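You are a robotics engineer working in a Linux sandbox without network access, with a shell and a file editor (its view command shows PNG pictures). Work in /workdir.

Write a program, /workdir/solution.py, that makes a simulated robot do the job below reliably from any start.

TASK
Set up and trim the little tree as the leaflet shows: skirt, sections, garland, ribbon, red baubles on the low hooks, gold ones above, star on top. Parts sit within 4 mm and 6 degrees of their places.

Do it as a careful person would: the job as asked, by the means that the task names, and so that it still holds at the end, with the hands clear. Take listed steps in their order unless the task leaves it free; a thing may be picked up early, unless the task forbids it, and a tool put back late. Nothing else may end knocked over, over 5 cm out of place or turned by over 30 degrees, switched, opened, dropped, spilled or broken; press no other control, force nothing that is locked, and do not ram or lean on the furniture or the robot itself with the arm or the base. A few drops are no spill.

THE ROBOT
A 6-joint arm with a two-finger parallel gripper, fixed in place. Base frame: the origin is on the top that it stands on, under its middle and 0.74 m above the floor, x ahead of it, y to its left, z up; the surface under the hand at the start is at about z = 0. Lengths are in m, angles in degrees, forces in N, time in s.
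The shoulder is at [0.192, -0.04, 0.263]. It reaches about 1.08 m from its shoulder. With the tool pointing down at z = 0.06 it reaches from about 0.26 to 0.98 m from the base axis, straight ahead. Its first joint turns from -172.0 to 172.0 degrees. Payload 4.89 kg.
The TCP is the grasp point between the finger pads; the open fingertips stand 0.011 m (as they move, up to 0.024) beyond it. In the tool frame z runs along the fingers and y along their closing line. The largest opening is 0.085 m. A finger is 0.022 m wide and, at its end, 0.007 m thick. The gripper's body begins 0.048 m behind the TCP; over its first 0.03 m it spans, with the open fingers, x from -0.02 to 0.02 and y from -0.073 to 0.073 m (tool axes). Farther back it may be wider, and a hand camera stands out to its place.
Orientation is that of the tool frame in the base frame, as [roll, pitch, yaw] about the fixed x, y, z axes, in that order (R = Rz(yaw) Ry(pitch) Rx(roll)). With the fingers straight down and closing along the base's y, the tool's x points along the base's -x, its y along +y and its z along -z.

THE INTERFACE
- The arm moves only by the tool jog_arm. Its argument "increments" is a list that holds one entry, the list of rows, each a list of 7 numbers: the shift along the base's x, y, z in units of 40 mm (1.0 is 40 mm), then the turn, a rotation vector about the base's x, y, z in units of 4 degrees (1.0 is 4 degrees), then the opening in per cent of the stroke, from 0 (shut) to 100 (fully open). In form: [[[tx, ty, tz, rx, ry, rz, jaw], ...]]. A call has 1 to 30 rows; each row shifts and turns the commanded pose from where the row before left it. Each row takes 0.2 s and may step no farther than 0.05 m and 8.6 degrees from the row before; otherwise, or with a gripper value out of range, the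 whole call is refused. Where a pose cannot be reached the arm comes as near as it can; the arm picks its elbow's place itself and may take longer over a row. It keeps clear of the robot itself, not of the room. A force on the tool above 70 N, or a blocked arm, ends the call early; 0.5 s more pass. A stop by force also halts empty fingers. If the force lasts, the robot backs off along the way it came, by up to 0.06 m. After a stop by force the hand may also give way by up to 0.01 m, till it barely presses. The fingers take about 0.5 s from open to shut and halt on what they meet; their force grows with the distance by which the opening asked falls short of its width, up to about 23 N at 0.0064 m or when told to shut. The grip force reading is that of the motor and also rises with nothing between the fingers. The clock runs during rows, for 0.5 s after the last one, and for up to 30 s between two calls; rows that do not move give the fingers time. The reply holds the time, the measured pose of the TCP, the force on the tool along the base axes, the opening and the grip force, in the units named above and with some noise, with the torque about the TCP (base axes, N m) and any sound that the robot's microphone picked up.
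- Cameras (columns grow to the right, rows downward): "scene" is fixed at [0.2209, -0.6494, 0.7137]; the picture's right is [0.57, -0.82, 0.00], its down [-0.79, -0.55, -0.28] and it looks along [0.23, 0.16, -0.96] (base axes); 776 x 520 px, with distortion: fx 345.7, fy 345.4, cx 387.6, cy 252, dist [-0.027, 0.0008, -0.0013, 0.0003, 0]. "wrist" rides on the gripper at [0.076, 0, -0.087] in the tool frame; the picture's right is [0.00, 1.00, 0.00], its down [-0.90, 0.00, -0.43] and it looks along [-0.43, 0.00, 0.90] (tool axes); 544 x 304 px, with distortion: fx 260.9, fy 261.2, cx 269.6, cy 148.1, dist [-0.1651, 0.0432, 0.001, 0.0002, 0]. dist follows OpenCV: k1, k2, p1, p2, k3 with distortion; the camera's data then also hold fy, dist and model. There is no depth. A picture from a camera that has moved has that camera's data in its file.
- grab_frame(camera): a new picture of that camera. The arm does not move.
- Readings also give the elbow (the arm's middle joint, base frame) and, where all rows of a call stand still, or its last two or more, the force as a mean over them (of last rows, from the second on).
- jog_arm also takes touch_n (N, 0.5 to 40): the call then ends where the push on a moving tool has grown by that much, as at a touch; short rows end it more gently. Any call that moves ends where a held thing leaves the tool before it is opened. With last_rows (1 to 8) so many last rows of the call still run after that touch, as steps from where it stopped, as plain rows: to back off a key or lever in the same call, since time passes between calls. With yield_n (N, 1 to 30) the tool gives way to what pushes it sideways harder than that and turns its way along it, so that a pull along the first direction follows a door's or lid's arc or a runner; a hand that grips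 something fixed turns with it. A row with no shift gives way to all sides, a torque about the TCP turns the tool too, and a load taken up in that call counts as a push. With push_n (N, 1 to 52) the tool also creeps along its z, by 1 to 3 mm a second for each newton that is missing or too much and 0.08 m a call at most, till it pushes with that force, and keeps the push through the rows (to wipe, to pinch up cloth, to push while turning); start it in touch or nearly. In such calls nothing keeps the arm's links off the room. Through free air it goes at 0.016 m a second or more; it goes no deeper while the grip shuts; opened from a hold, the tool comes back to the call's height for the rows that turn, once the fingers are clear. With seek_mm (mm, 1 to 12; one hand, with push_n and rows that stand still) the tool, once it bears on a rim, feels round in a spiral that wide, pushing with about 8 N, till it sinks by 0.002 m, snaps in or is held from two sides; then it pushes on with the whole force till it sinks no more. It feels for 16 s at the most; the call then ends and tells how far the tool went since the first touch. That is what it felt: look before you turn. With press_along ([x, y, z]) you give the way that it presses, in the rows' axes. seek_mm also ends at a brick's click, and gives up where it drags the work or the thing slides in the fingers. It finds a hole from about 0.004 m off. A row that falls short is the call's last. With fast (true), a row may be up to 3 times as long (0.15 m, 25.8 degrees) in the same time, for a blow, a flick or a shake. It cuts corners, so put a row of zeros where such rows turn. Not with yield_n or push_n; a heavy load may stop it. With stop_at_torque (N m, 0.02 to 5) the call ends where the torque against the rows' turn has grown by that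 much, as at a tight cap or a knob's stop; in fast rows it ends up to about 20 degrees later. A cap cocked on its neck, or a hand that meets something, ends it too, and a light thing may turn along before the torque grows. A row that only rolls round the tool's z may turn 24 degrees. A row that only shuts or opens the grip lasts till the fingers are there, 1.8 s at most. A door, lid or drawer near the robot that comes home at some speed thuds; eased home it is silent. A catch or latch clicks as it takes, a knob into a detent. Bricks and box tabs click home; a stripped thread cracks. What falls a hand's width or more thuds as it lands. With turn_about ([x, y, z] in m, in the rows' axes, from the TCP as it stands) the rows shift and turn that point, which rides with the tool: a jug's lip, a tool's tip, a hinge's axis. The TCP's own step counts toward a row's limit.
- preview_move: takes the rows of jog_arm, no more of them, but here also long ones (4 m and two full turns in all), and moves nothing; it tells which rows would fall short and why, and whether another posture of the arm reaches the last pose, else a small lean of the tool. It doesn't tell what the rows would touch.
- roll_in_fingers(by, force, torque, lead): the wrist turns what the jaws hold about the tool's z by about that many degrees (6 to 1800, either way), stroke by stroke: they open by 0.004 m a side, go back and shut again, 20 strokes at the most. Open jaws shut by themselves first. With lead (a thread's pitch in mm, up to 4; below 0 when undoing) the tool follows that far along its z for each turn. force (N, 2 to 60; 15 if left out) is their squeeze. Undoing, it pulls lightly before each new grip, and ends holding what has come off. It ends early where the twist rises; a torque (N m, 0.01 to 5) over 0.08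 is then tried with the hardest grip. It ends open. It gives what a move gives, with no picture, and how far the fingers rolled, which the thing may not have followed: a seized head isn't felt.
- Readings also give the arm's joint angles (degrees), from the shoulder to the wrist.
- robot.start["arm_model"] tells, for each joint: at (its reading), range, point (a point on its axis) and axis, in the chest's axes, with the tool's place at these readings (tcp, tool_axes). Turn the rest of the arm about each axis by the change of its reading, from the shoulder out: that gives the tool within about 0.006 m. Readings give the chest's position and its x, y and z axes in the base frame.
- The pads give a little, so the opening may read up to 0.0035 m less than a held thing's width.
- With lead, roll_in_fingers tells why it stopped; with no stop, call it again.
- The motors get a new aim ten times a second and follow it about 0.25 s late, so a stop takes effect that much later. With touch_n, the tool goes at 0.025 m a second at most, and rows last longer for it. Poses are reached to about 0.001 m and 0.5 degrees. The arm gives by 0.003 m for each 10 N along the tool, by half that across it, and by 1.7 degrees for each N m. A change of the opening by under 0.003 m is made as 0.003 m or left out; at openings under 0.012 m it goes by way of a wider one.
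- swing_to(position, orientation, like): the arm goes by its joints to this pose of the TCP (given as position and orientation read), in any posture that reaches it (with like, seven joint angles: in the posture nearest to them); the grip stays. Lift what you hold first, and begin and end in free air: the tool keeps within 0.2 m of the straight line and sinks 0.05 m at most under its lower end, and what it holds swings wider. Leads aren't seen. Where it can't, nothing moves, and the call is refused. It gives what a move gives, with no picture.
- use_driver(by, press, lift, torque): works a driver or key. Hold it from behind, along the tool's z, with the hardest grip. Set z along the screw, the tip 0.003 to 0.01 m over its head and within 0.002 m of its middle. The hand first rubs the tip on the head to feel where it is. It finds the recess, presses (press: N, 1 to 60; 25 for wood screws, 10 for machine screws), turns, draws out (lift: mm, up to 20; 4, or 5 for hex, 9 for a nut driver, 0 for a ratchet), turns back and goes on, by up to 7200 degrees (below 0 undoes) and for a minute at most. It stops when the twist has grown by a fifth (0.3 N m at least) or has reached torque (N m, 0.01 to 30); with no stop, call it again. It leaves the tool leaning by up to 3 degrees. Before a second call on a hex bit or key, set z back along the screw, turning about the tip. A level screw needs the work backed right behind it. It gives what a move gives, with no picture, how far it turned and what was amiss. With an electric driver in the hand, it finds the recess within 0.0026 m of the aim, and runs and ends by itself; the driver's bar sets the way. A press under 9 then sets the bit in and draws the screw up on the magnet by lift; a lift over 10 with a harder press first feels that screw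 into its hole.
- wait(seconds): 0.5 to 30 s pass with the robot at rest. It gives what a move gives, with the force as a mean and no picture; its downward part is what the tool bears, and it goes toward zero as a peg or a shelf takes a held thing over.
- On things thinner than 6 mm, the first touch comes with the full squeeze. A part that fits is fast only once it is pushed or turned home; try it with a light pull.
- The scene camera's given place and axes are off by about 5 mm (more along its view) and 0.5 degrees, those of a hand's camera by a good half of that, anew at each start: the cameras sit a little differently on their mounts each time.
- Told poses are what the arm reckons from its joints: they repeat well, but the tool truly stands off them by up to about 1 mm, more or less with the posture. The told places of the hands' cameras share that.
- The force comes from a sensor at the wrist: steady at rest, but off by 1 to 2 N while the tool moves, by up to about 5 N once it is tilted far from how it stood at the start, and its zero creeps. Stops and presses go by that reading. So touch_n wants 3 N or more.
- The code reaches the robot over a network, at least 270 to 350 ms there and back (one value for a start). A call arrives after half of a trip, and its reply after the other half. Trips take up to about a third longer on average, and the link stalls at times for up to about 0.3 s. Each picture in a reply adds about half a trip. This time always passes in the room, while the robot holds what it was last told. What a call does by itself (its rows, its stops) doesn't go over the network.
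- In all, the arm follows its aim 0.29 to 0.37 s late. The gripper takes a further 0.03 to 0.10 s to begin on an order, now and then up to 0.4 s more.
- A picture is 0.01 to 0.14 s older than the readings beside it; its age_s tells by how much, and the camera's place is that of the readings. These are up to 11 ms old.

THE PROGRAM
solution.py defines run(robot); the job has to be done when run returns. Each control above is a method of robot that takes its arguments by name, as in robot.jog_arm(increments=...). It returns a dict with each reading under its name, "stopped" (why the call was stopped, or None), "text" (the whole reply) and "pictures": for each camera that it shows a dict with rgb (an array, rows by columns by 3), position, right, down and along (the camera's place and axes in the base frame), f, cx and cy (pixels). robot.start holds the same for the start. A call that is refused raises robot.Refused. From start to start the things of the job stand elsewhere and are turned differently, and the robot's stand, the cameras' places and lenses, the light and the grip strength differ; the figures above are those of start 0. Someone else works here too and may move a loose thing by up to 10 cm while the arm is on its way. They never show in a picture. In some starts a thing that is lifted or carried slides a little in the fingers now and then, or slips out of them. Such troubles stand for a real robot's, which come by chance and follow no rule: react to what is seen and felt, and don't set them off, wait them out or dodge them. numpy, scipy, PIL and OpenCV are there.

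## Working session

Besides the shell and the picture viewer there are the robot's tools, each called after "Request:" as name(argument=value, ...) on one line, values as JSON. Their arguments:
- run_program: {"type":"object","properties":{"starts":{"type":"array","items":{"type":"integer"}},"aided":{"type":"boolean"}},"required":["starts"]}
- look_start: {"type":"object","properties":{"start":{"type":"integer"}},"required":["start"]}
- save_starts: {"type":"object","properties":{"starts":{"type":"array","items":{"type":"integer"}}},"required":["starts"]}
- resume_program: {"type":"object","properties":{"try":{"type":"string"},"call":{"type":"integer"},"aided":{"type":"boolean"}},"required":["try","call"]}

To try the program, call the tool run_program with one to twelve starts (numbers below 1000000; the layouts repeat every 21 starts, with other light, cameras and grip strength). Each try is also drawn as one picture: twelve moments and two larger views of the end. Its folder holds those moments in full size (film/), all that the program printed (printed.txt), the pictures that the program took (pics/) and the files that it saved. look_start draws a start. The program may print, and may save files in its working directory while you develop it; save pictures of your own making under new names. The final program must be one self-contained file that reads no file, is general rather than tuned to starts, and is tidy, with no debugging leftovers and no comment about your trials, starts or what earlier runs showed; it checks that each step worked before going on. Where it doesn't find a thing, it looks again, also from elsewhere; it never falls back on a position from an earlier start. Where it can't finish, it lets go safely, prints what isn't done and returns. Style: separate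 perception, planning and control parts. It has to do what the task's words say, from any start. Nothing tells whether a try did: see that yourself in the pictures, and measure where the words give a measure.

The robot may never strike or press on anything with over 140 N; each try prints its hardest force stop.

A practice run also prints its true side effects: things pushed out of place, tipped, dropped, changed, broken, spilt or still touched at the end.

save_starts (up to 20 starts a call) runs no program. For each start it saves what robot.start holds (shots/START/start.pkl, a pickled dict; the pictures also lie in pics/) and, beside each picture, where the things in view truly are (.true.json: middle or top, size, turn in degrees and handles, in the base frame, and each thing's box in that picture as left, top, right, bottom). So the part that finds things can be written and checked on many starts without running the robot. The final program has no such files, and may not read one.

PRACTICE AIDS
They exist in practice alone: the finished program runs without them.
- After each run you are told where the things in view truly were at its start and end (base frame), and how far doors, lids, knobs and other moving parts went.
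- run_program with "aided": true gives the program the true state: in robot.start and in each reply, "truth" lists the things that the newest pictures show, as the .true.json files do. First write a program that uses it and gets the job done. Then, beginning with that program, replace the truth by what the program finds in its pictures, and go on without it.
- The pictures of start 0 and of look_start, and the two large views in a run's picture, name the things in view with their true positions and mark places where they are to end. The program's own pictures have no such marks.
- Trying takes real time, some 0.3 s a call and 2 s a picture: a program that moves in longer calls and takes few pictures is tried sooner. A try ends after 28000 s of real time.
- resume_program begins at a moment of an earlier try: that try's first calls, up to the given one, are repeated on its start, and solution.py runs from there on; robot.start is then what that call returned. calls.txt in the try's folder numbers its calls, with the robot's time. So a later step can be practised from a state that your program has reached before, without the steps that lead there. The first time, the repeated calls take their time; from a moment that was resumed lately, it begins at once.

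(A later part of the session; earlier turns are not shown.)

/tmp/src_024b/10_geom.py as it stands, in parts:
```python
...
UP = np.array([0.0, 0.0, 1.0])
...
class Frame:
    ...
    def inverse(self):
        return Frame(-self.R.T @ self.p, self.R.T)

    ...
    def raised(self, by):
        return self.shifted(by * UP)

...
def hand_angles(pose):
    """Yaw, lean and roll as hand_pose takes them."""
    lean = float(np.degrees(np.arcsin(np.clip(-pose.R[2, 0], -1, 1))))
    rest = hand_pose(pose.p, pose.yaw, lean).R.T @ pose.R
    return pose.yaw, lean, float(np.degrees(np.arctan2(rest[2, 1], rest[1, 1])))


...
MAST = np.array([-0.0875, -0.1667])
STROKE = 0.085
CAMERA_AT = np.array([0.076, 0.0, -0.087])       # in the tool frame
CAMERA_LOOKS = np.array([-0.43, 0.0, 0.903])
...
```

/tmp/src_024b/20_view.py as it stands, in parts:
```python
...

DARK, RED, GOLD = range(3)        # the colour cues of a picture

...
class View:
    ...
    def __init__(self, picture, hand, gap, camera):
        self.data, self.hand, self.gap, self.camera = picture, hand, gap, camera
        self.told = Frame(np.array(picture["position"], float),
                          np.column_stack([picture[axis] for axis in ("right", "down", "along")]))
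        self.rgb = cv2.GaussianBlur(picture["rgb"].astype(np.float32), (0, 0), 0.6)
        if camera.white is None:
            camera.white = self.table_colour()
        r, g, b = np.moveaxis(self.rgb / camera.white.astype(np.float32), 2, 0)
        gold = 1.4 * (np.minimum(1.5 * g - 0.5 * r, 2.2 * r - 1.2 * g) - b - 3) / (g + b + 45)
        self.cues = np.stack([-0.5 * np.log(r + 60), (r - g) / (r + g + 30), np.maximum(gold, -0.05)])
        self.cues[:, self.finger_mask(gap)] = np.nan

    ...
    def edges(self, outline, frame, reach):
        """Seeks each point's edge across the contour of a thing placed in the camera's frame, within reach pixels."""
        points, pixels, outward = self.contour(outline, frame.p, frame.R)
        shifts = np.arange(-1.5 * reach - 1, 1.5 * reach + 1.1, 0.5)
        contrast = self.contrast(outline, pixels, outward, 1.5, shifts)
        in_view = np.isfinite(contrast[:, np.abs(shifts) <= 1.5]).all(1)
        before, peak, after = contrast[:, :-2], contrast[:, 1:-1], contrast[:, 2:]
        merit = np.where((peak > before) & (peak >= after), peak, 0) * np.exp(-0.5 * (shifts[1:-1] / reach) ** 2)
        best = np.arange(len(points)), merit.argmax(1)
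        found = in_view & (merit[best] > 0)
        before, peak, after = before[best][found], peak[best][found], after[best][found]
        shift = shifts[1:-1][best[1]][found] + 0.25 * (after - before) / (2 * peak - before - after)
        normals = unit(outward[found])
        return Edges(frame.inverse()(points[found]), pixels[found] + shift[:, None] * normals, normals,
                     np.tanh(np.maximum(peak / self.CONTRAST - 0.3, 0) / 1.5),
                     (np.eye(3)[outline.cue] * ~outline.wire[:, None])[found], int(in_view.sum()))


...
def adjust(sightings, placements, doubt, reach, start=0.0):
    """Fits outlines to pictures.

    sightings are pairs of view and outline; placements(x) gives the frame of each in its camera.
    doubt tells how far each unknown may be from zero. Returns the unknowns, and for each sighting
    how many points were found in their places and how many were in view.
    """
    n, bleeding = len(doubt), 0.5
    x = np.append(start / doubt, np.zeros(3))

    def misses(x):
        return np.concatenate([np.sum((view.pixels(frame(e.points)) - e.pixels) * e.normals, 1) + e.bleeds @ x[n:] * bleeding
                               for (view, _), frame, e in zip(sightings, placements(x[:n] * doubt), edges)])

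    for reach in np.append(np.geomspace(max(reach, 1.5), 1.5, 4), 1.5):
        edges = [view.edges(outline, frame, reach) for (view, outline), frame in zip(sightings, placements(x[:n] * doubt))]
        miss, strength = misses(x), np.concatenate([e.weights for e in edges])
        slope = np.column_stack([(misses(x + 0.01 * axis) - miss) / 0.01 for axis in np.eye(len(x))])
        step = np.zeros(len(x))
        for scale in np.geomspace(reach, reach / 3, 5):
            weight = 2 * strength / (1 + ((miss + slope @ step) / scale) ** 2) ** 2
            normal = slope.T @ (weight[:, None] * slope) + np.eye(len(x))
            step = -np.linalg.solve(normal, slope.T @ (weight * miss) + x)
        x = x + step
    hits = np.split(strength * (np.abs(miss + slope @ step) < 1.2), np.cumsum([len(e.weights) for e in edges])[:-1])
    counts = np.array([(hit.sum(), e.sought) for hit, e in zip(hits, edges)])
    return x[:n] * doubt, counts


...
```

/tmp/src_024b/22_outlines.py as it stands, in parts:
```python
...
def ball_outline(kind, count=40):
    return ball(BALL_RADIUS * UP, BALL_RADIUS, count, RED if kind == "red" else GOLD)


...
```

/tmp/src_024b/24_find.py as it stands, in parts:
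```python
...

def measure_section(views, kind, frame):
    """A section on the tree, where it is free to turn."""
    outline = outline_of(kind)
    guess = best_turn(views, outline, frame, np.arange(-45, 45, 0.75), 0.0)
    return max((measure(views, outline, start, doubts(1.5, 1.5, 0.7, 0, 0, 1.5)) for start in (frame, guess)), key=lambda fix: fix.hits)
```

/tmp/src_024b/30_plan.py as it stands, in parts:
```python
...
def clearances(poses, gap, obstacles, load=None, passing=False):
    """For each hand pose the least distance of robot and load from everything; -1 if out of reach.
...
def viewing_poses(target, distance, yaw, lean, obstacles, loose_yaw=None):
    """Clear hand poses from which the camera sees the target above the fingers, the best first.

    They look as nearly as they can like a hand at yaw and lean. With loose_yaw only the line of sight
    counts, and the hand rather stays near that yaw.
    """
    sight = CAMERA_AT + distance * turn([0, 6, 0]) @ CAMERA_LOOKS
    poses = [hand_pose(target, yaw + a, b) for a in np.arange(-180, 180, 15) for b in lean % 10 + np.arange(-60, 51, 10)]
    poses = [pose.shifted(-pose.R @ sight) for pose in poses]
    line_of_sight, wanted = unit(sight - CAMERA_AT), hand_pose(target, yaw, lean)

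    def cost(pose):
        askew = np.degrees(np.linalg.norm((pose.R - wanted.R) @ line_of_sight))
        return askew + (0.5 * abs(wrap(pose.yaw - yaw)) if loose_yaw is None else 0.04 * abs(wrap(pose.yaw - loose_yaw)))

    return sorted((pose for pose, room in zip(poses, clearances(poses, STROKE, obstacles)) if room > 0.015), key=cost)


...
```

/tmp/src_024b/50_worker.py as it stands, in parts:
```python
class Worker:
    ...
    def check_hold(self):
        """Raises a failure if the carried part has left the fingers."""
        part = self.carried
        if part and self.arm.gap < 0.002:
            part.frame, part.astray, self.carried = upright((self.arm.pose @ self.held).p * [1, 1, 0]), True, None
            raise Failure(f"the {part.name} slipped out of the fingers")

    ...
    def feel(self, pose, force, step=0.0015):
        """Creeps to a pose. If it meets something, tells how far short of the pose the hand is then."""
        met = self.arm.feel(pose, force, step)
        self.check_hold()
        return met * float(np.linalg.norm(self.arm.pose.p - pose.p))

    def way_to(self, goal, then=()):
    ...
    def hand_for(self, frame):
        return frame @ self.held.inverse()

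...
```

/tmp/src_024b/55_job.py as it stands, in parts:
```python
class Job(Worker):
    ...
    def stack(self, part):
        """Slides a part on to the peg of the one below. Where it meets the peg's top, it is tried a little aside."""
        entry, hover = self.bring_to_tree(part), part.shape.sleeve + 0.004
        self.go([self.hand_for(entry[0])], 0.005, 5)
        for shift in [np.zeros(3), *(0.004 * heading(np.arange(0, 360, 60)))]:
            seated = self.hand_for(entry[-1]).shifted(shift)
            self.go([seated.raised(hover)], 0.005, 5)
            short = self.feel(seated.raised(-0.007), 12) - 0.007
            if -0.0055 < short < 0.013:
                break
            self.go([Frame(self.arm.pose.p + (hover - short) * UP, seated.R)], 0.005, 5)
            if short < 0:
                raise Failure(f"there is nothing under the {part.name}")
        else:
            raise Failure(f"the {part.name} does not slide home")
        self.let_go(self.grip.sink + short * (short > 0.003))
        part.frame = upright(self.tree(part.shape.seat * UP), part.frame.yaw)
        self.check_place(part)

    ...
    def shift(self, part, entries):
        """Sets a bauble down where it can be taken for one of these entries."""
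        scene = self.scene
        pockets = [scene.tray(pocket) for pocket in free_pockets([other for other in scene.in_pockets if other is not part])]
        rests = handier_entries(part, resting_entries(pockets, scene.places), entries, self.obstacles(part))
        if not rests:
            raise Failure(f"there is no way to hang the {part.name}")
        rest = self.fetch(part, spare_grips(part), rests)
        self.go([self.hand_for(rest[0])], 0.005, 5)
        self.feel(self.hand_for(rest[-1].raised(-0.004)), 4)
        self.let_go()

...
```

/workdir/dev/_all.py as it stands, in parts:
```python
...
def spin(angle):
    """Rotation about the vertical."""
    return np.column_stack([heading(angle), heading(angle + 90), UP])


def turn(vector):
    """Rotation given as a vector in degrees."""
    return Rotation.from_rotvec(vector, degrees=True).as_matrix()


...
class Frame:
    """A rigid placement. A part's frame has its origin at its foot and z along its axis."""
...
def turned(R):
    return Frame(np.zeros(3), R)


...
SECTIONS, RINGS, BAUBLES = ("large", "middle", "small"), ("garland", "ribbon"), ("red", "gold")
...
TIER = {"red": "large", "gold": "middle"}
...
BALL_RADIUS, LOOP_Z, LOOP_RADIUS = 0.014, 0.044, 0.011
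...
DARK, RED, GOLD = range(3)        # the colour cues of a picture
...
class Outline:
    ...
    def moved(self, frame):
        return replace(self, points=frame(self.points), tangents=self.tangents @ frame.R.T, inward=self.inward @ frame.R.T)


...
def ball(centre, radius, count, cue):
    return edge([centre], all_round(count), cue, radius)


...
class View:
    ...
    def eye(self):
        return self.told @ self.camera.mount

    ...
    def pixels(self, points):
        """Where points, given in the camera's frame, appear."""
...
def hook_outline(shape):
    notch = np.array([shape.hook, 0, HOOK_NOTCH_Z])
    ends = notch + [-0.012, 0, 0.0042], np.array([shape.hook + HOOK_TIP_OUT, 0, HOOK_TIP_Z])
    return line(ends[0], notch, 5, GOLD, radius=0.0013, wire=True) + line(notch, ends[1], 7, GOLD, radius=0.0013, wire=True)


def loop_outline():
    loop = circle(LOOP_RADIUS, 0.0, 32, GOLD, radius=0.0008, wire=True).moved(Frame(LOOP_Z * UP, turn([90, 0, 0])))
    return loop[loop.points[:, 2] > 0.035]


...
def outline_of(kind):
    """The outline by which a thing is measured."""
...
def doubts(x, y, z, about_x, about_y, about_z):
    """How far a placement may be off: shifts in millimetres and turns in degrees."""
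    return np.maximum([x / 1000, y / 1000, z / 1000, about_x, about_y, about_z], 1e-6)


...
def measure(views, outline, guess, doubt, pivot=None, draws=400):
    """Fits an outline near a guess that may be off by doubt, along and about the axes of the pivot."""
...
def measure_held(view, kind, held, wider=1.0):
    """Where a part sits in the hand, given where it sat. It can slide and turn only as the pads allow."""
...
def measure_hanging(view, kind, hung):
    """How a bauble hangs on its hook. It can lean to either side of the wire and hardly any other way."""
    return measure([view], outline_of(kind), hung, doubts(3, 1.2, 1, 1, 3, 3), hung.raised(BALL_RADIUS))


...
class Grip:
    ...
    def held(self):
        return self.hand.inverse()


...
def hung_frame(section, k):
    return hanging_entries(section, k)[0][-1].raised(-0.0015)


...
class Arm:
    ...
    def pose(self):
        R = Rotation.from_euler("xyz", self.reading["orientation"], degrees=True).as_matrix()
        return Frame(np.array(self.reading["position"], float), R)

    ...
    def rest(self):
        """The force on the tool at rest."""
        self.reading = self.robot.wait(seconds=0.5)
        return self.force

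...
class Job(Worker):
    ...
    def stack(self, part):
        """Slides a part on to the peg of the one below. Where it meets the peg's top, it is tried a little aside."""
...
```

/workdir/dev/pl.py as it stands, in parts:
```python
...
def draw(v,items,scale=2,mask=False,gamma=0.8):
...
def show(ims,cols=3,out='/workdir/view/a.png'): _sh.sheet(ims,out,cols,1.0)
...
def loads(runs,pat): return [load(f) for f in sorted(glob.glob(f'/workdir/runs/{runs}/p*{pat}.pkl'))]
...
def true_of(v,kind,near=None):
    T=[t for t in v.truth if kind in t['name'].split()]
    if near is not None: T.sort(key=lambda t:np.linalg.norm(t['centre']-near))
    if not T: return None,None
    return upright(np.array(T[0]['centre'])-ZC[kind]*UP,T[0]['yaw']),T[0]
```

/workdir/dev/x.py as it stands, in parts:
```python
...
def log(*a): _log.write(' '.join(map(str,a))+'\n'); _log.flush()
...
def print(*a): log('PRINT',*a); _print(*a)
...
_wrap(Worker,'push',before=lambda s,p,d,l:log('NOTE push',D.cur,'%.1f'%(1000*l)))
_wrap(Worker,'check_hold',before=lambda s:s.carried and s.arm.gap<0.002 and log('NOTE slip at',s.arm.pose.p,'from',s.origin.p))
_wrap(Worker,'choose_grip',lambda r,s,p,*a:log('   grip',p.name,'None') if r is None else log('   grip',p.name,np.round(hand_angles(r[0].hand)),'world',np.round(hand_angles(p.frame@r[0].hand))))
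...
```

```bash
cd /workdir && python3 - <<'E'
import re
def sub(f,a,b,n=1):
    s=open(f).read(); assert s.count(a)>=1,(f,a); open(f,'w').write(s.replace(a,b) if n==0 else s.replace(a,b,n))
sub('src/10_geom.py','STROKE = 0.085\n','STROKE, EMPTY_GAP = 0.085, 0.0008\n')
sub('src/50_worker.py','self.arm.gap < 0.002','self.arm.gap < EMPTY_GAP',0)
sub('dev/x.py','s.arm.gap<0.002','s.arm.gap<EMPTY_GAP')
sub('src/50_worker.py','''        return met * float(np.linalg.norm(self.arm.pose.p - pose.p))
''','''        short = float(np.linalg.norm(self.arm.pose.p - pose.p))
        return short if met or short > 0.003 else 0.0
''')
sub('src/55_job.py','short = self.feel(seated.raised(-0.007), 12) - 0.007','short = self.feel(seated.raised(-0.012), 12) - 0.012')
sub('src/55_job.py','self.feel(self.hand_for(rest[-1].raised(-0.004)), 4)','self.feel(self.hand_for(rest[-1].raised(-0.008)), 4)')
sub('src/30_plan.py','''    return sorted((pose for pose, room in zip(poses, clearances(poses, STROKE, obstacles)) if room > 0.015), key=cost)''',
'''    rooms = np.minimum(clearances(poses, 0.0, obstacles), clearances(poses, STROKE, obstacles))
    return sorted((pose for pose, room in zip(poses, rooms) if room > 0.022), key=cost)''')
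E
cat > /tmp/th.py <<'E'
exec(open('/workdir/dev/pl.py').read())
rows=[]
for pat in ('*_take_gauge','*_bring_gauge'):
  for v in loads('02[45]*',pat):
    if not v.carried or 'bauble' not in v.carried: continue
    kind=v.carried.split()[0]
    if 'bring' in pat: continue
    prior=v.hand@v.held; fix=measure_held(v,kind,v.held); est=v.hand@fix.frame
    _,t=true_of(v,kind,prior(0.028*UP)); c=np.array(t['centre'])
    lean=hand_angles(v.held.inverse())[1]
    rows.append([kind=='red',lean,*(1000*v.hand.R.T@(prior(0.028*UP)-c)),*(1000*v.hand.R.T@(est(0.028*UP)-c)),prior.tilt,est.tilt,t['tilt']])
R=np.array(rows); print(t)
for k in (1,0):
  for lo,hi in ((-90,-20),(-20,20),(20,90)):
    s=R[(R[:,0]==k)&(R[:,1]>lo)&(R[:,1]<=hi)]
    if len(s): print('red' if k else 'gold',lo,hi,len(s),'prior',np.round(s[:,2:5].mean(0),1),np.round(s[:,2:5].std(0),1),'est',np.round(s[:,5:8].mean(0),1),np.round(s[:,5:8].std(0),1),'tilt err prior %.1f est %.1f'%(np.abs(s[:,8]-s[:,10]).mean(),np.abs(s[:,9]-s[:,10]).mean()))
E
python3 /tmp/th.py
```

```text
{'name': 'mini gold bauble', 'centre': [0.167, -0.236, 0.061], 'size': [0.028, 0.028, 0.056], 'yaw': 94.0, 'tilt': 7, 'foot_top_z': [0.031, 0.091]}
red -90 -20 6 prior [-0.2 -0.3  0.5] [1.1 0.9 1.2] est [-1.1 -0.1  2.4] [0.6 1.1 1.3] tilt err prior 3.1 est 3.4
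red -20 20 2 prior [-0.8 -0.2  0.8] [0.  0.  0.1] est [-2.3  0.4  0.6] [0.2 0.  0.2] tilt err prior 2.1 est 0.9
red 20 90 32 prior [0.5 0.3 0.8] [0.9 1.1 0.8] est [-1.2  0.3  1.8] [0.9 0.8 0.8] tilt err prior 2.7 est 0.8
gold -90 -20 10 prior [ 1.6 -0.4  0.6] [7.2 1.  1.4] est [ 0.8 -0.2  1.2] [6.8 0.9 1.2] tilt err prior 10.3 est 8.8
gold -20 20 4 prior [1.3 0.7 0.9] [0.5 1.1 0.6] est [-0.1  0.3  0.3] [0.6 1.7 0.7] tilt err prior 2.5 est 1.3
gold 20 90 28 prior [0.8 0.3 0.9] [0.9 0.9 0.7] est [-0.9  0.4  1.8] [0.7 0.5 0.8] tilt err prior 2.6 est 0.8
```

```bash
cd /workdir && cat > /tmp/th.py <<'E'
exec(open('/workdir/dev/pl.py').read())
V=[v for v in loads('02[45]*','*_take_gauge') if v.carried and 'bauble' in v.carried]
C=[v for v in loads('02[45]*','*[dg]_take_close_on') if '_red_' in v.name or '_gold_' in v.name]
for rad in (0.014,0.0137,0.0135):
  def ball_outline(kind,count=40): return ball(BALL_RADIUS*UP,rad,count,RED if kind=='red' else GOLD)
  outline_of.cache_clear(); rows=[]
  for v in V:
    kind=v.carried.split()[0]
    prior=v.hand@v.held; fix=measure_held(v,kind,v.held); est=v.hand@fix.frame
    _,t=true_of(v,kind,prior(0.028*UP)); c=np.array(t['centre'])
    lean=hand_angles(v.held.inverse())[1]
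    if np.linalg.norm(prior(0.028*UP)-c)>0.006:
        if rad==0.014: print('outlier',v.run,v.name,t,prior(0.028*UP),prior.tilt)
        continue
    rows.append([kind=='red',lean,*(1000*v.hand.R.T@(est(0.028*UP)-c)),est.tilt,t['tilt'],fix.share])
  R=np.array(rows); print(rad)
  for k in (1,0):
   for lo,hi in ((-90,-20),(-20,90)):
    s=R[(R[:,0]==k)&(R[:,1]>lo)&(R[:,1]<=hi)]
    print('  red' if k else '  gold',lo,hi,len(s),'est',np.round(s[:,2:5].mean(0),1),np.round(s[:,2:5].std(0),1),'tilt err %.1f share %.2f'%(np.abs(s[:,5]-s[:,6]).mean(),s[:,7].mean()))
E
python3 /tmp/th.py
```

```text
outlier 024_start27 p101_gold_take_gauge {'name': 'mini gold bauble', 'centre': [0.153, -0.351, 0.062], 'size': [0.028, 0.028, 0.056], 'yaw': 86.0, 'tilt': 13, 'foot_top_z': [0.031, 0.092]} [ 0.1451 -0.3672  0.0477] 94.85750786219322
0.014
  red -90 -20 6 est [-1.1 -0.1  2.4] [0.6 1.1 1.3] tilt err 3.4 share 0.67
  red -20 90 34 est [-1.2  0.3  1.7] [1.  0.7 0.8] tilt err 0.8 share 0.64
  gold -90 -20 9 est [-1.5 -0.   1.1] [0.9 0.7 1.3] tilt err 1.2 share 0.38
  gold -20 90 32 est [-0.8  0.4  1.6] [0.8 0.8 1. ] tilt err 0.9 share 0.57
0.0137
  red -90 -20 6 est [-0.7 -0.4  1.9] [0.6 0.8 1.3] tilt err 2.5 share 0.67
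  red -20 90 34 est [-1.1  0.4  1.6] [0.9 0.8 0.7] tilt err 0.6 share 0.67
  gold -90 -20 9 est [-1.4  0.   1.4] [0.7 1.  1.1] tilt err 2.1 share 0.44
  gold -20 90 32 est [-0.7  0.4  1.6] [0.7 0.7 0.7] tilt err 0.9 share 0.61
0.0135
  red -90 -20 6 est [-0.5 -0.4  1.7] [0.6 0.8 1.2] tilt err 2.4 share 0.68
  red -20 90 34 est [-1.   0.4  1.6] [0.9 0.8 0.7] tilt err 0.7 share 0.68
  gold -90 -20 9 est [-1.3 -0.1  1.1] [0.7 0.9 1. ] tilt err 1.3 share 0.44
  gold -20 90 32 est [-0.5  0.4  1.5] [0.7 0.7 0.7] tilt err 0.7 share 0.61
```

```bash
cd /workdir && cat > /tmp/tv.py <<'E'
exec(open('/workdir/dev/pl.py').read())
ims=[]
V=loads('025_start27','*check_baubles_check_place')[:4]+loads('025_start26','*check_baubles_check_place')[2:6]
for v in V:
    tgt=v.eye(np.array([0,0,0.26]))
    part=min([p for p in v.parts.values() if p.kind in BAUBLES],key=lambda p:np.linalg.norm(v.pixels(v.eye.inverse()(p.frame(0.06*UP)))-[270,120]))
    fix=measure_hanging(v,part.kind,part.frame); _,t=true_of(v,part.kind,part.frame(0.028*UP))
    im=draw(v,[(loop_outline(),fix.frame)],5); c=(v.pixels(v.eye.inverse()(part.frame(0.034*UP)))*5).astype(int)
    im=im[max(c[1]-190,0):c[1]+190,c[0]-150:c[0]+150].copy(); cv2.putText(im,'est %.0f true %d'%(fix.frame.tilt,t['tilt']),(5,20),0,0.7,(255,0,255),2); ims.append(im)
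show(ims,4)
E
python3 /tmp/tv.py
```

```text
(no output)
```

View /workdir/view/a.png

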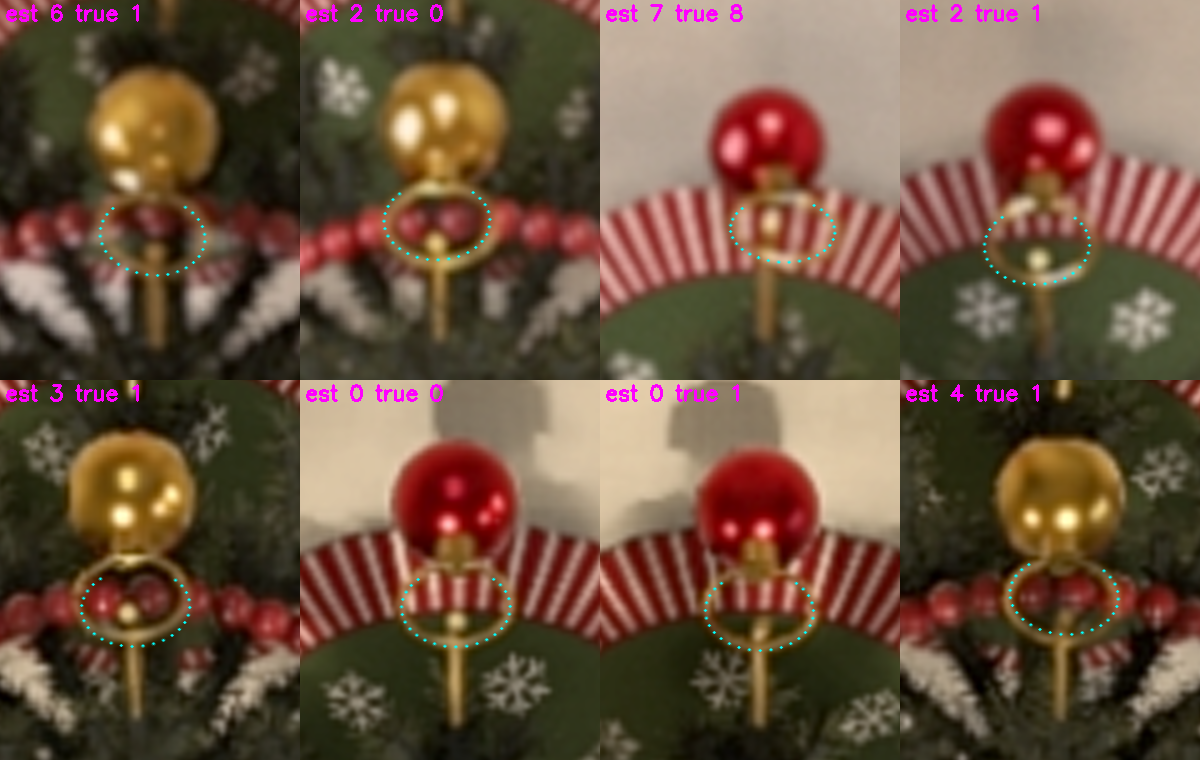

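```bash
cd /workdir && cat > /tmp/tl.py <<'E'
exec(open('/workdir/dev/pl.py').read())
def measure_lean(view, section, k):
    hung = hung_frame(section, k)
    wire = hook_outline(section.shape).moved(hung.inverse() @ section.frame @ turned(spin(90 * k)))
    wire = measure([view], wire + loop_outline(), hung, doubts(2, 1.5, 1.5, 0, 0, 0)), wire
    out=[]
    for lean in LE:
        loop = loop_outline().moved(Frame(BALL_RADIUS*UP,turn([0,lean,0]))@Frame(-BALL_RADIUS*UP))
        out.append(measure([view], wire[1]+loop, hung, doubts(2, 1.5, 1.5, 2, 0, 4), hung.raised(0.053), draws=200))
    return out
LE=np.arange(-9,10,3.0)
t0=time.time()
for run in sorted(glob.glob('runs/02[45]*')):
    V=loads(run[5:],'*check_baubles_check_place')[:8]; s=''
    for v in V:
        part=min([p for p in v.parts.values() if p.kind in BAUBLES],key=lambda p:np.linalg.norm(v.pixels(v.eye.inverse()(p.frame(0.06*UP)))-[270,120]))
        sec=v.parts[TIER[part.kind]]; k=min(range(4),key=lambda k:np.linalg.norm(hung_frame(sec,k).p-part.frame.p))
        F=measure_lean(v,sec,k); h=np.array([f.hits for f in F]); _,t=true_of(v,part.kind,part.frame(0.028*UP))
        s+=' %s%3.0f/%d(%.0f,%.0f)'%(part.kind[0],LE[h.argmax()],t['tilt'],h.max(),h[3])
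    print(run[5:],s)
print(time.time()-t0)
E
python3 /tmp/tl.py
```

```text
024_start19  r  3/0(16,14) g -6/2(19,10) r  3/1(20,19)
024_start22  r  6/1(16,12) g  9/1(25,22) r  3/1(16,14)
024_start27  r -9/1(14,12) g -9/1(27,24) r -9/1(11,11)
024_start28  r  9/0(19,16) r  9/0(10,7) g -3/1(24,23)
025_start14 
025_start19  g -9/1(26,18) r  0/2(27,27) r  6/0(13,11) g  3/0(18,16) r -3/0(15,14) g -9/0(25,18) r  0/1(24,24) g -9/0(26,23)
025_start26  g -3/1(23,22) r  6/1(23,21) g  6/1(14,14) r  3/0(23,19) r  6/1(20,20) g  3/1(16,12) r  0/1(29,29) g -3/1(21,20)
025_start27  g -6/1(14,11) g  3/0(19,15) r -6/8(18,11) r  3/1(14,14) g -3/0(17,15) r  3/2(15,9) g  9/1(23,16) r -9/0(19,13)
025_start7  g  6/2(26,17) r  6/1(22,17) g -3/0(24,22) r  3/0(16,12) r  3/0(22,19) g  9/0(29,22) g -9/0(26,18) r  3/0(29,29)
025_start9  g -3/0(21,21) r  0/1(31,31) g  0/0(21,21) r  3/0(19,15) g -9/0(19,17) r  0/1(16,16) r  0/1(26,26) g -6/1(23,18)
9.688889741897583
```

```bash
cd /workdir && cat > /tmp/tv.py <<'E'
exec(open('/workdir/dev/pl.py').read())
ims=[];ims2=[]
V=loads('025_start27','*check_baubles_check_place')[:4]+loads('025_start7','*check_baubles_check_place')[:2]+loads('025_start19','*check_baubles_check_place')[:2]
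for v in V:
    part=min([p for p in v.parts.values() if p.kind in BAUBLES],key=lambda p:np.linalg.norm(v.pixels(v.eye.inverse()(p.frame(0.06*UP)))-[270,120]))
    sec=v.parts[TIER[part.kind]]; k=min(range(4),key=lambda k:np.linalg.norm(hung_frame(sec,k).p-part.frame.p))
    hung=hung_frame(sec,k)
    wire = hook_outline(sec.shape).moved(hung.inverse() @ sec.frame @ turned(spin(90 * k)))
    c=(v.pixels(v.eye.inverse()(hung(0.045*UP)))*6).astype(int)
    im=draw(v,[(loop_outline()+wire,hung)],6); ims.append(im[max(c[1]-130,0):c[1]+130,c[0]-130:c[0]+130].copy())
    g=cv2.resize(np.nan_to_num(np.clip(v.cues[GOLD]*500+25,0,255)).astype(np.uint8),None,fx=6,fy=6,interpolation=cv2.INTER_CUBIC)
    ims2.append(cv2.cvtColor(g[max(c[1]-130,0):c[1]+130,c[0]-130:c[0]+130],cv2.COLOR_GRAY2BGR))
show(ims[:4]+ims2[:4]+ims[4:]+ims2[4:],4)
E
python3 /tmp/tv.py
```

```text
(no output)
```

View /workdir/view/a.png

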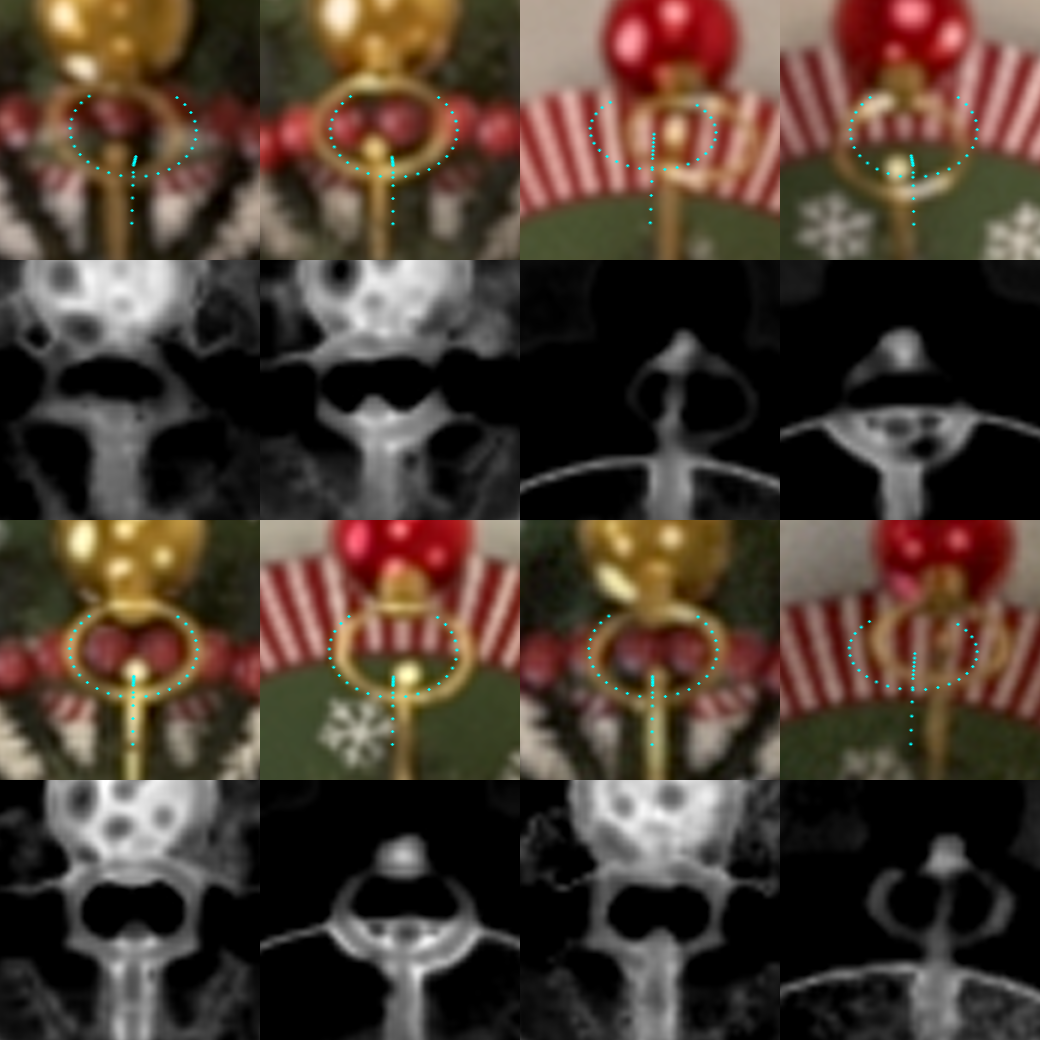

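```bash
cd /workdir && python3 - <<'E'
def sub(f,a,b,n=1):
    s=open(f).read(); assert s.count(a)>=1,(f,a); open(f,'w').write(s.replace(a,b) if n==0 else s.replace(a,b,n))
sub('src/20_view.py','DARK, RED, GOLD = range(3)  ','DARK, RED, GOLD, GLINT = range(4)  ')
sub('src/20_view.py','''        gold = 1.4 * (np.minimum(1.5 * g - 0.5 * r, 2.2 * r - 1.2 * g) - b - 3) / (g + b + 45)
        self.cues = np.stack([-0.5 * np.log(r + 60), (r - g) / (r + g + 30), np.maximum(gold, -0.05)])''',
'''        yellow = np.minimum(1.5 * g - 0.5 * r, 2.2 * r - 1.2 * g) - b - 3
        self.cues = np.stack([-0.5 * np.log(r + 60), (r - g) / (r + g + 30),
                              np.maximum(1.4 * yellow / (g + b + 45), -0.05), np.maximum(yellow / 130, -0.05)])''')
sub('src/20_view.py','np.eye(3)[outline.cue]','np.eye(4, 3)[outline.cue]')
sub('src/22_outlines.py','return ball(BALL_RADIUS * UP, BALL_RADIUS, count,','return ball(BALL_RADIUS * UP, 0.97 * BALL_RADIUS, count,')
E
cat > /tmp/tl.py <<'E'
exec(open('/workdir/dev/pl.py').read())
L0=loop_outline
data=[]
for run in sorted(glob.glob('runs/02[45]*')):
    for v in loads(run[5:],'*check_baubles_check_place')[:8]:
        part=min([p for p in v.parts.values() if p.kind in BAUBLES],key=lambda p:np.linalg.norm(v.pixels(v.eye.inverse()(p.frame(0.06*UP)))-[270,120]))
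        sec=v.parts[TIER[part.kind]]; k=min(range(4),key=lambda k:np.linalg.norm(hung_frame(sec,k).p-part.frame.p))
        _,t=true_of(v,part.kind,part.frame(0.028*UP)); data.append((v,part.kind,hung_frame(sec,k),t['tilt']))
H=[v for v in loads('02[45]*','*_gauge') if v.carried and 'bauble' in v.carried]
for cue in (GOLD,GLINT):
    def loop_outline(): o=L0(); return replace(o,cue=np.full(len(o.cue),cue))
    outline_of.cache_clear(); s=''; E=[]
    for v,kind,hung,tt in data:
        b=measure([v],ball_outline(kind),hung,doubts(3,2,2,0,0,0))
        f=measure([v],loop_outline(),b.frame,doubts(0,1.5,1.5,2,5,4),b.frame.raised(BALL_RADIUS))
        lat=np.degrees((hung.inverse()@f.frame).R[0,2]); E.append((abs(lat)-tt,f.share))
        s+=' %s%.0f/%d'%(kind[0],lat,tt)
    E=np.array(E); print(cue,'rms %.1f share %.2f'%(np.sqrt((E[:,0]**2).mean()),E[:,1].mean()),s)
    E=[]
    for v in H:
        kind=v.carried.split()[0]; fix=measure_held(v,kind,v.held); est=v.hand@fix.frame; _,t=true_of(v,kind,est(0.028*UP))
        if est.tilt<45: E.append((hand_angles(v.held.inverse())[1]<-20,abs(est.tilt-t['tilt']),fix.share))
    E=np.array(E); print(' held',[np.round(E[E[:,0]==k,1:].mean(0),2) for k in (0,1)])
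E
python3 /tmp/tl.py
```

```text
2 rms 2.7 share 0.57  r0/0 g3/2 r2/1 r-1/1 g2/1 r-2/1 r1/1 g-6/1 r-1/1 r-3/0 r0/0 g7/1 g-6/1 r1/2 r1/0 g-2/0 r-2/0 g5/0 r0/1 g-7/0 g0/1 r-0/1 g-1/1 r0/0 r-0/1 g0/1 r0/1 g-4/1 g-5/1 g-4/0 r-8/8 r2/1 g5/0 r-2/2 g6/1 r0/0 g-4/2 r-1/1 g6/0 r-1/0 r-1/0 g3/0 g-5/0 r-1/0 g-0/0 r-1/1 g2/0 r0/0 g4/0 r-1/1 r0/1 g6/1
 held [array([0.97, 0.59]), array([5.05, 0.56])]
3 rms 2.7 share 0.65  r-0/0 g3/2 r0/1 r-1/1 g3/1 r-1/1 r1/1 g-6/1 r1/1 r-1/0 r0/0 g6/1 g-6/1 r1/2 r1/0 g-1/0 r-2/0 g3/0 r0/1 g-7/0 g-2/1 r-1/1 g1/1 r0/0 r-1/1 g1/1 r0/1 g-3/1 g-5/1 g-4/0 r-8/8 r-1/1 g5/0 r-1/2 g6/1 r-1/0 g-4/2 r-1/1 g6/0 r-1/0 r-0/0 g3/0 g-5/0 r-1/0 g-3/0 r-1/1 g3/0 r0/0 g5/0 r-1/1 r0/1 g6/1
 held [array([1.11, 0.54]), array([5.78, 0.57])]
```

```bash
cd /workdir && cat > /tmp/tl.py <<'E'
exec(open('/workdir/dev/pl.py').read())
L0=loop_outline
data=[]
for run in sorted(glob.glob('runs/02[45]*')):
    for v in loads(run[5:],'*check_baubles_check_place')[:8]:
        part=min([p for p in v.parts.values() if p.kind in BAUBLES],key=lambda p:np.linalg.norm(v.pixels(v.eye.inverse()(p.frame(0.06*UP)))-[270,120]))
        sec=v.parts[TIER[part.kind]]; k=min(range(4),key=lambda k:np.linalg.norm(hung_frame(sec,k).p-part.frame.p))
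        _,t=true_of(v,part.kind,part.frame(0.028*UP))
        if part.kind=='gold': data.append((v,part.kind,hung_frame(sec,k),t['tilt']))
def loop_outline(): o=L0(); return replace(o,cue=np.full(len(o.cue),GLINT))
for name in ('gold','glint','bright'):
  for rad in (0.014,0.0136):
    s=''; E=[]; ims=[]
    for v,kind,hung,tt in data:
        o=ball(BALL_RADIUS*UP,rad,40,GOLD if name=='gold' else GLINT)
        if name=='bright': v=copy(v); v.cues=v.cues.copy(); v.cues[GOLD]=-v.cues[DARK]; o=ball(BALL_RADIUS*UP,rad,40,GOLD)
        b=measure([v],o,hung,doubts(3,2,2,0,0,0))
        f=measure([v],loop_outline(),b.frame,doubts(0,1.5,1.5,2,5,4),b.frame.raised(BALL_RADIUS))
        lat=np.degrees((hung.inverse()@f.frame).R[0,2]); E.append((abs(lat)-tt,f.share,b.share))
        s+=' %.0f/%d'%(lat,tt)
    E=np.array(E); print(name,rad,'rms %.1f share %.2f %.2f'%(np.sqrt((E[:,0]**2).mean()),E[:,1].mean(),E[:,2].mean()),s)
E
python3 /tmp/tl.py
```

```text
gold 0.014 rms 3.8 share 0.71 0.58  6/2 3/1 -6/1 6/1 -6/1 -1/0 3/0 -7/0 -1/1 1/1 5/1 -3/1 -6/1 -4/0 2/0 6/1 -3/2 6/0 4/0 -5/0 -4/0 3/0 5/0 5/1
gold 0.0136 rms 3.9 share 0.71 0.58  3/2 3/1 -6/1 6/1 -6/1 -1/0 3/0 -7/0 -2/1 1/1 1/1 -3/1 -5/1 -4/0 5/0 6/1 -4/2 6/0 3/0 -5/0 -3/0 3/0 5/0 6/1
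glint 0.014 rms 1.7 share 0.70 0.49  2/2 1/1 -3/1 2/1 -4/1 -0/0 -2/0 -2/0 5/1 -0/1 1/1 -2/1 -0/1 -3/0 2/0 -0/1 -3/2 -2/0 -0/0 -2/0 -2/0 -2/0 -3/0 1/1
glint 0.0136 rms 1.6 share 0.71 0.49  2/2 0/1 -1/1 -1/1 -4/1 -1/0 -1/0 -1/0 4/1 -0/1 0/1 -1/1 -0/1 -3/0 -1/0 -1/1 -3/2 -2/0 -1/0 -1/0 1/0 -3/0 -3/0 0/1
bright 0.014 rms 0.7 share 0.71 0.80  -0/2 -1/1 1/1 2/1 -1/1 1/0 0/0 -1/0 1/1 1/1 0/1 1/1 0/1 1/0 1/0 -2/1 -2/2 0/0 -1/0 1/0 0/0 0/0 -0/0 -1/1
bright 0.0136 rms 0.7 share 0.71 0.79  -0/2 -1/1 1/1 2/1 -1/1 1/0 0/0 -1/0 1/1 1/1 -0/1 1/1 0/1 1/0 1/0 -2/1 -1/2 0/0 -1/0 1/0 0/0 0/0 -0/0 -0/1
```

```bash
cd /workdir && cat > /tmp/tv.py <<'E'
exec(open('/workdir/dev/pl.py').read())
H=[v for v in loads('02[45]*','*take_gauge') if v.carried and 'bauble' in v.carried and hand_angles(v.held.inverse())[1]<-20 and (v.hand@v.held).tilt<45]
H.sort(key=lambda v:v.carried); ims=[]
for v in H[:4]+H[-6:]:
    kind=v.carried.split()[0]; fix=measure_held(v,kind,v.held); est=v.hand@fix.frame; _,t=true_of(v,kind,est(0.028*UP))
    c=(v.pixels(v.eye.inverse()(est(0.02*UP)))*2).astype(int)
    im=draw(v,[(outline_of(kind),est)],2); im=cv2.copyMakeBorder(im,0,200,0,0,0)[c[1]-130:c[1]+130,c[0]-110:c[0]+110].copy()
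    cv2.putText(im,'l%.0f est %.0f true %d'%(hand_angles(v.held.inverse())[1],est.tilt,t['tilt']),(5,20),0,0.55,(255,0,255),2); ims.append(im)
show(ims,5)
E
python3 /tmp/tv.py
```

```text
(no output)
```

View /workdir/view/a.png

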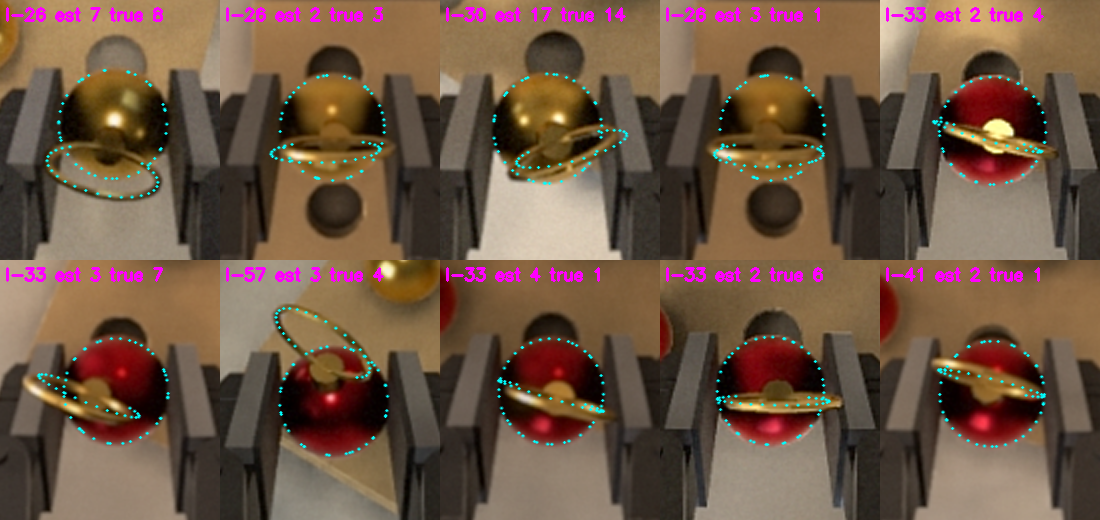

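```bash
cd /workdir && python3 - <<'E'
def sub(f,a,b,n=1):
    s=open(f).read(); assert s.count(a)>=1,(f,a); open(f,'w').write(s.replace(a,b) if n==0 else s.replace(a,b,n))
sub('src/20_view.py','DARK, RED, GOLD, GLINT = range(4)  ','DARK, LIGHT, RED, GOLD = range(4)  ')
sub('src/20_view.py','''        yellow = np.minimum(1.5 * g - 0.5 * r, 2.2 * r - 1.2 * g) - b - 3
        self.cues = np.stack([-0.5 * np.log(r + 60), (r - g) / (r + g + 30),
                              np.maximum(1.4 * yellow / (g + b + 45), -0.05), np.maximum(yellow / 130, -0.05)])''',
'''        light = 0.5 * np.log(r + 60)
        gold = 1.4 * (np.minimum(1.5 * g - 0.5 * r, 2.2 * r - 1.2 * g) - b - 3) / (g + b + 45)
        self.cues = np.stack([-light, light, (r - g) / (r + g + 30), np.maximum(gold, -0.05)])''')
sub('src/20_view.py','np.eye(4, 3)[outline.cue]','np.eye(4)[outline.cue]')
sub('src/20_view.py','x = np.append(start / doubt, np.zeros(3))','x = np.append(start / doubt, np.zeros(4))')
sub('src/24_find.py','''def measure_section(''','''def measure_lean(view, kind, hung):
    """How far a hanging bauble leans to the side, seen from outside the tree; 0 if its loop cannot be made out."""
    outline = ball_outline(kind) if kind == "red" else ball(BALL_RADIUS * UP, BALL_RADIUS, 40, LIGHT)
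    frame = measure([view], outline, hung, doubts(3, 2, 2, 0, 0, 0)).frame
    fix = measure([view], loop_outline(), frame, doubts(0, 1.5, 1.5, 2, 5, 4), frame.raised(BALL_RADIUS))
    return float(np.degrees(np.arcsin((hung.inverse() @ fix.frame).R[0, 2]))) * (fix.share > 0.15)


def measure_section(''')
E
cat > /tmp/tl.py <<'E'
exec(open('/workdir/dev/pl.py').read())
for run in sorted(glob.glob('runs/02[45]*')):
    s=''
    for v in loads(run[5:],'*check_baubles_check_place')[:8]:
        part=min([p for p in v.parts.values() if p.kind in BAUBLES],key=lambda p:np.linalg.norm(v.pixels(v.eye.inverse()(p.frame(0.06*UP)))-[270,120]))
        sec=v.parts[TIER[part.kind]]; k=min(range(4),key=lambda k:np.linalg.norm(hung_frame(sec,k).p-part.frame.p))
        _,t=true_of(v,part.kind,part.frame(0.028*UP))
        s+=' %s%.0f/%d'%(part.kind[0],measure_lean(v,part.kind,hung_frame(sec,k)),t['tilt'])
    print(s)
E
python3 /tmp/tl.py
```

```text
 r0/0 g-0/2 r2/1
 r-1/1 g-2/1 r-2/1
 r1/1 g0/1 r-1/1
 r-3/0 r0/0 g4/1

 g-2/1 r1/2 r1/0 g1/0 r-2/0 g1/0 r0/1 g-1/0
 g3/1 r-0/1 g-1/1 r0/0 r-0/1 g-0/1 r0/1 g0/1
 g0/1 g1/0 r-8/8 r2/1 g1/0 r-2/2 g-2/1 r0/0
 g-1/2 r-1/1 g-0/0 r-1/0 r-1/0 g-2/0 g1/0 r-1/0
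 g-3/0 r-1/1 g-0/0 r0/0 g-1/0 r-1/1 r0/1 g-1/1
```

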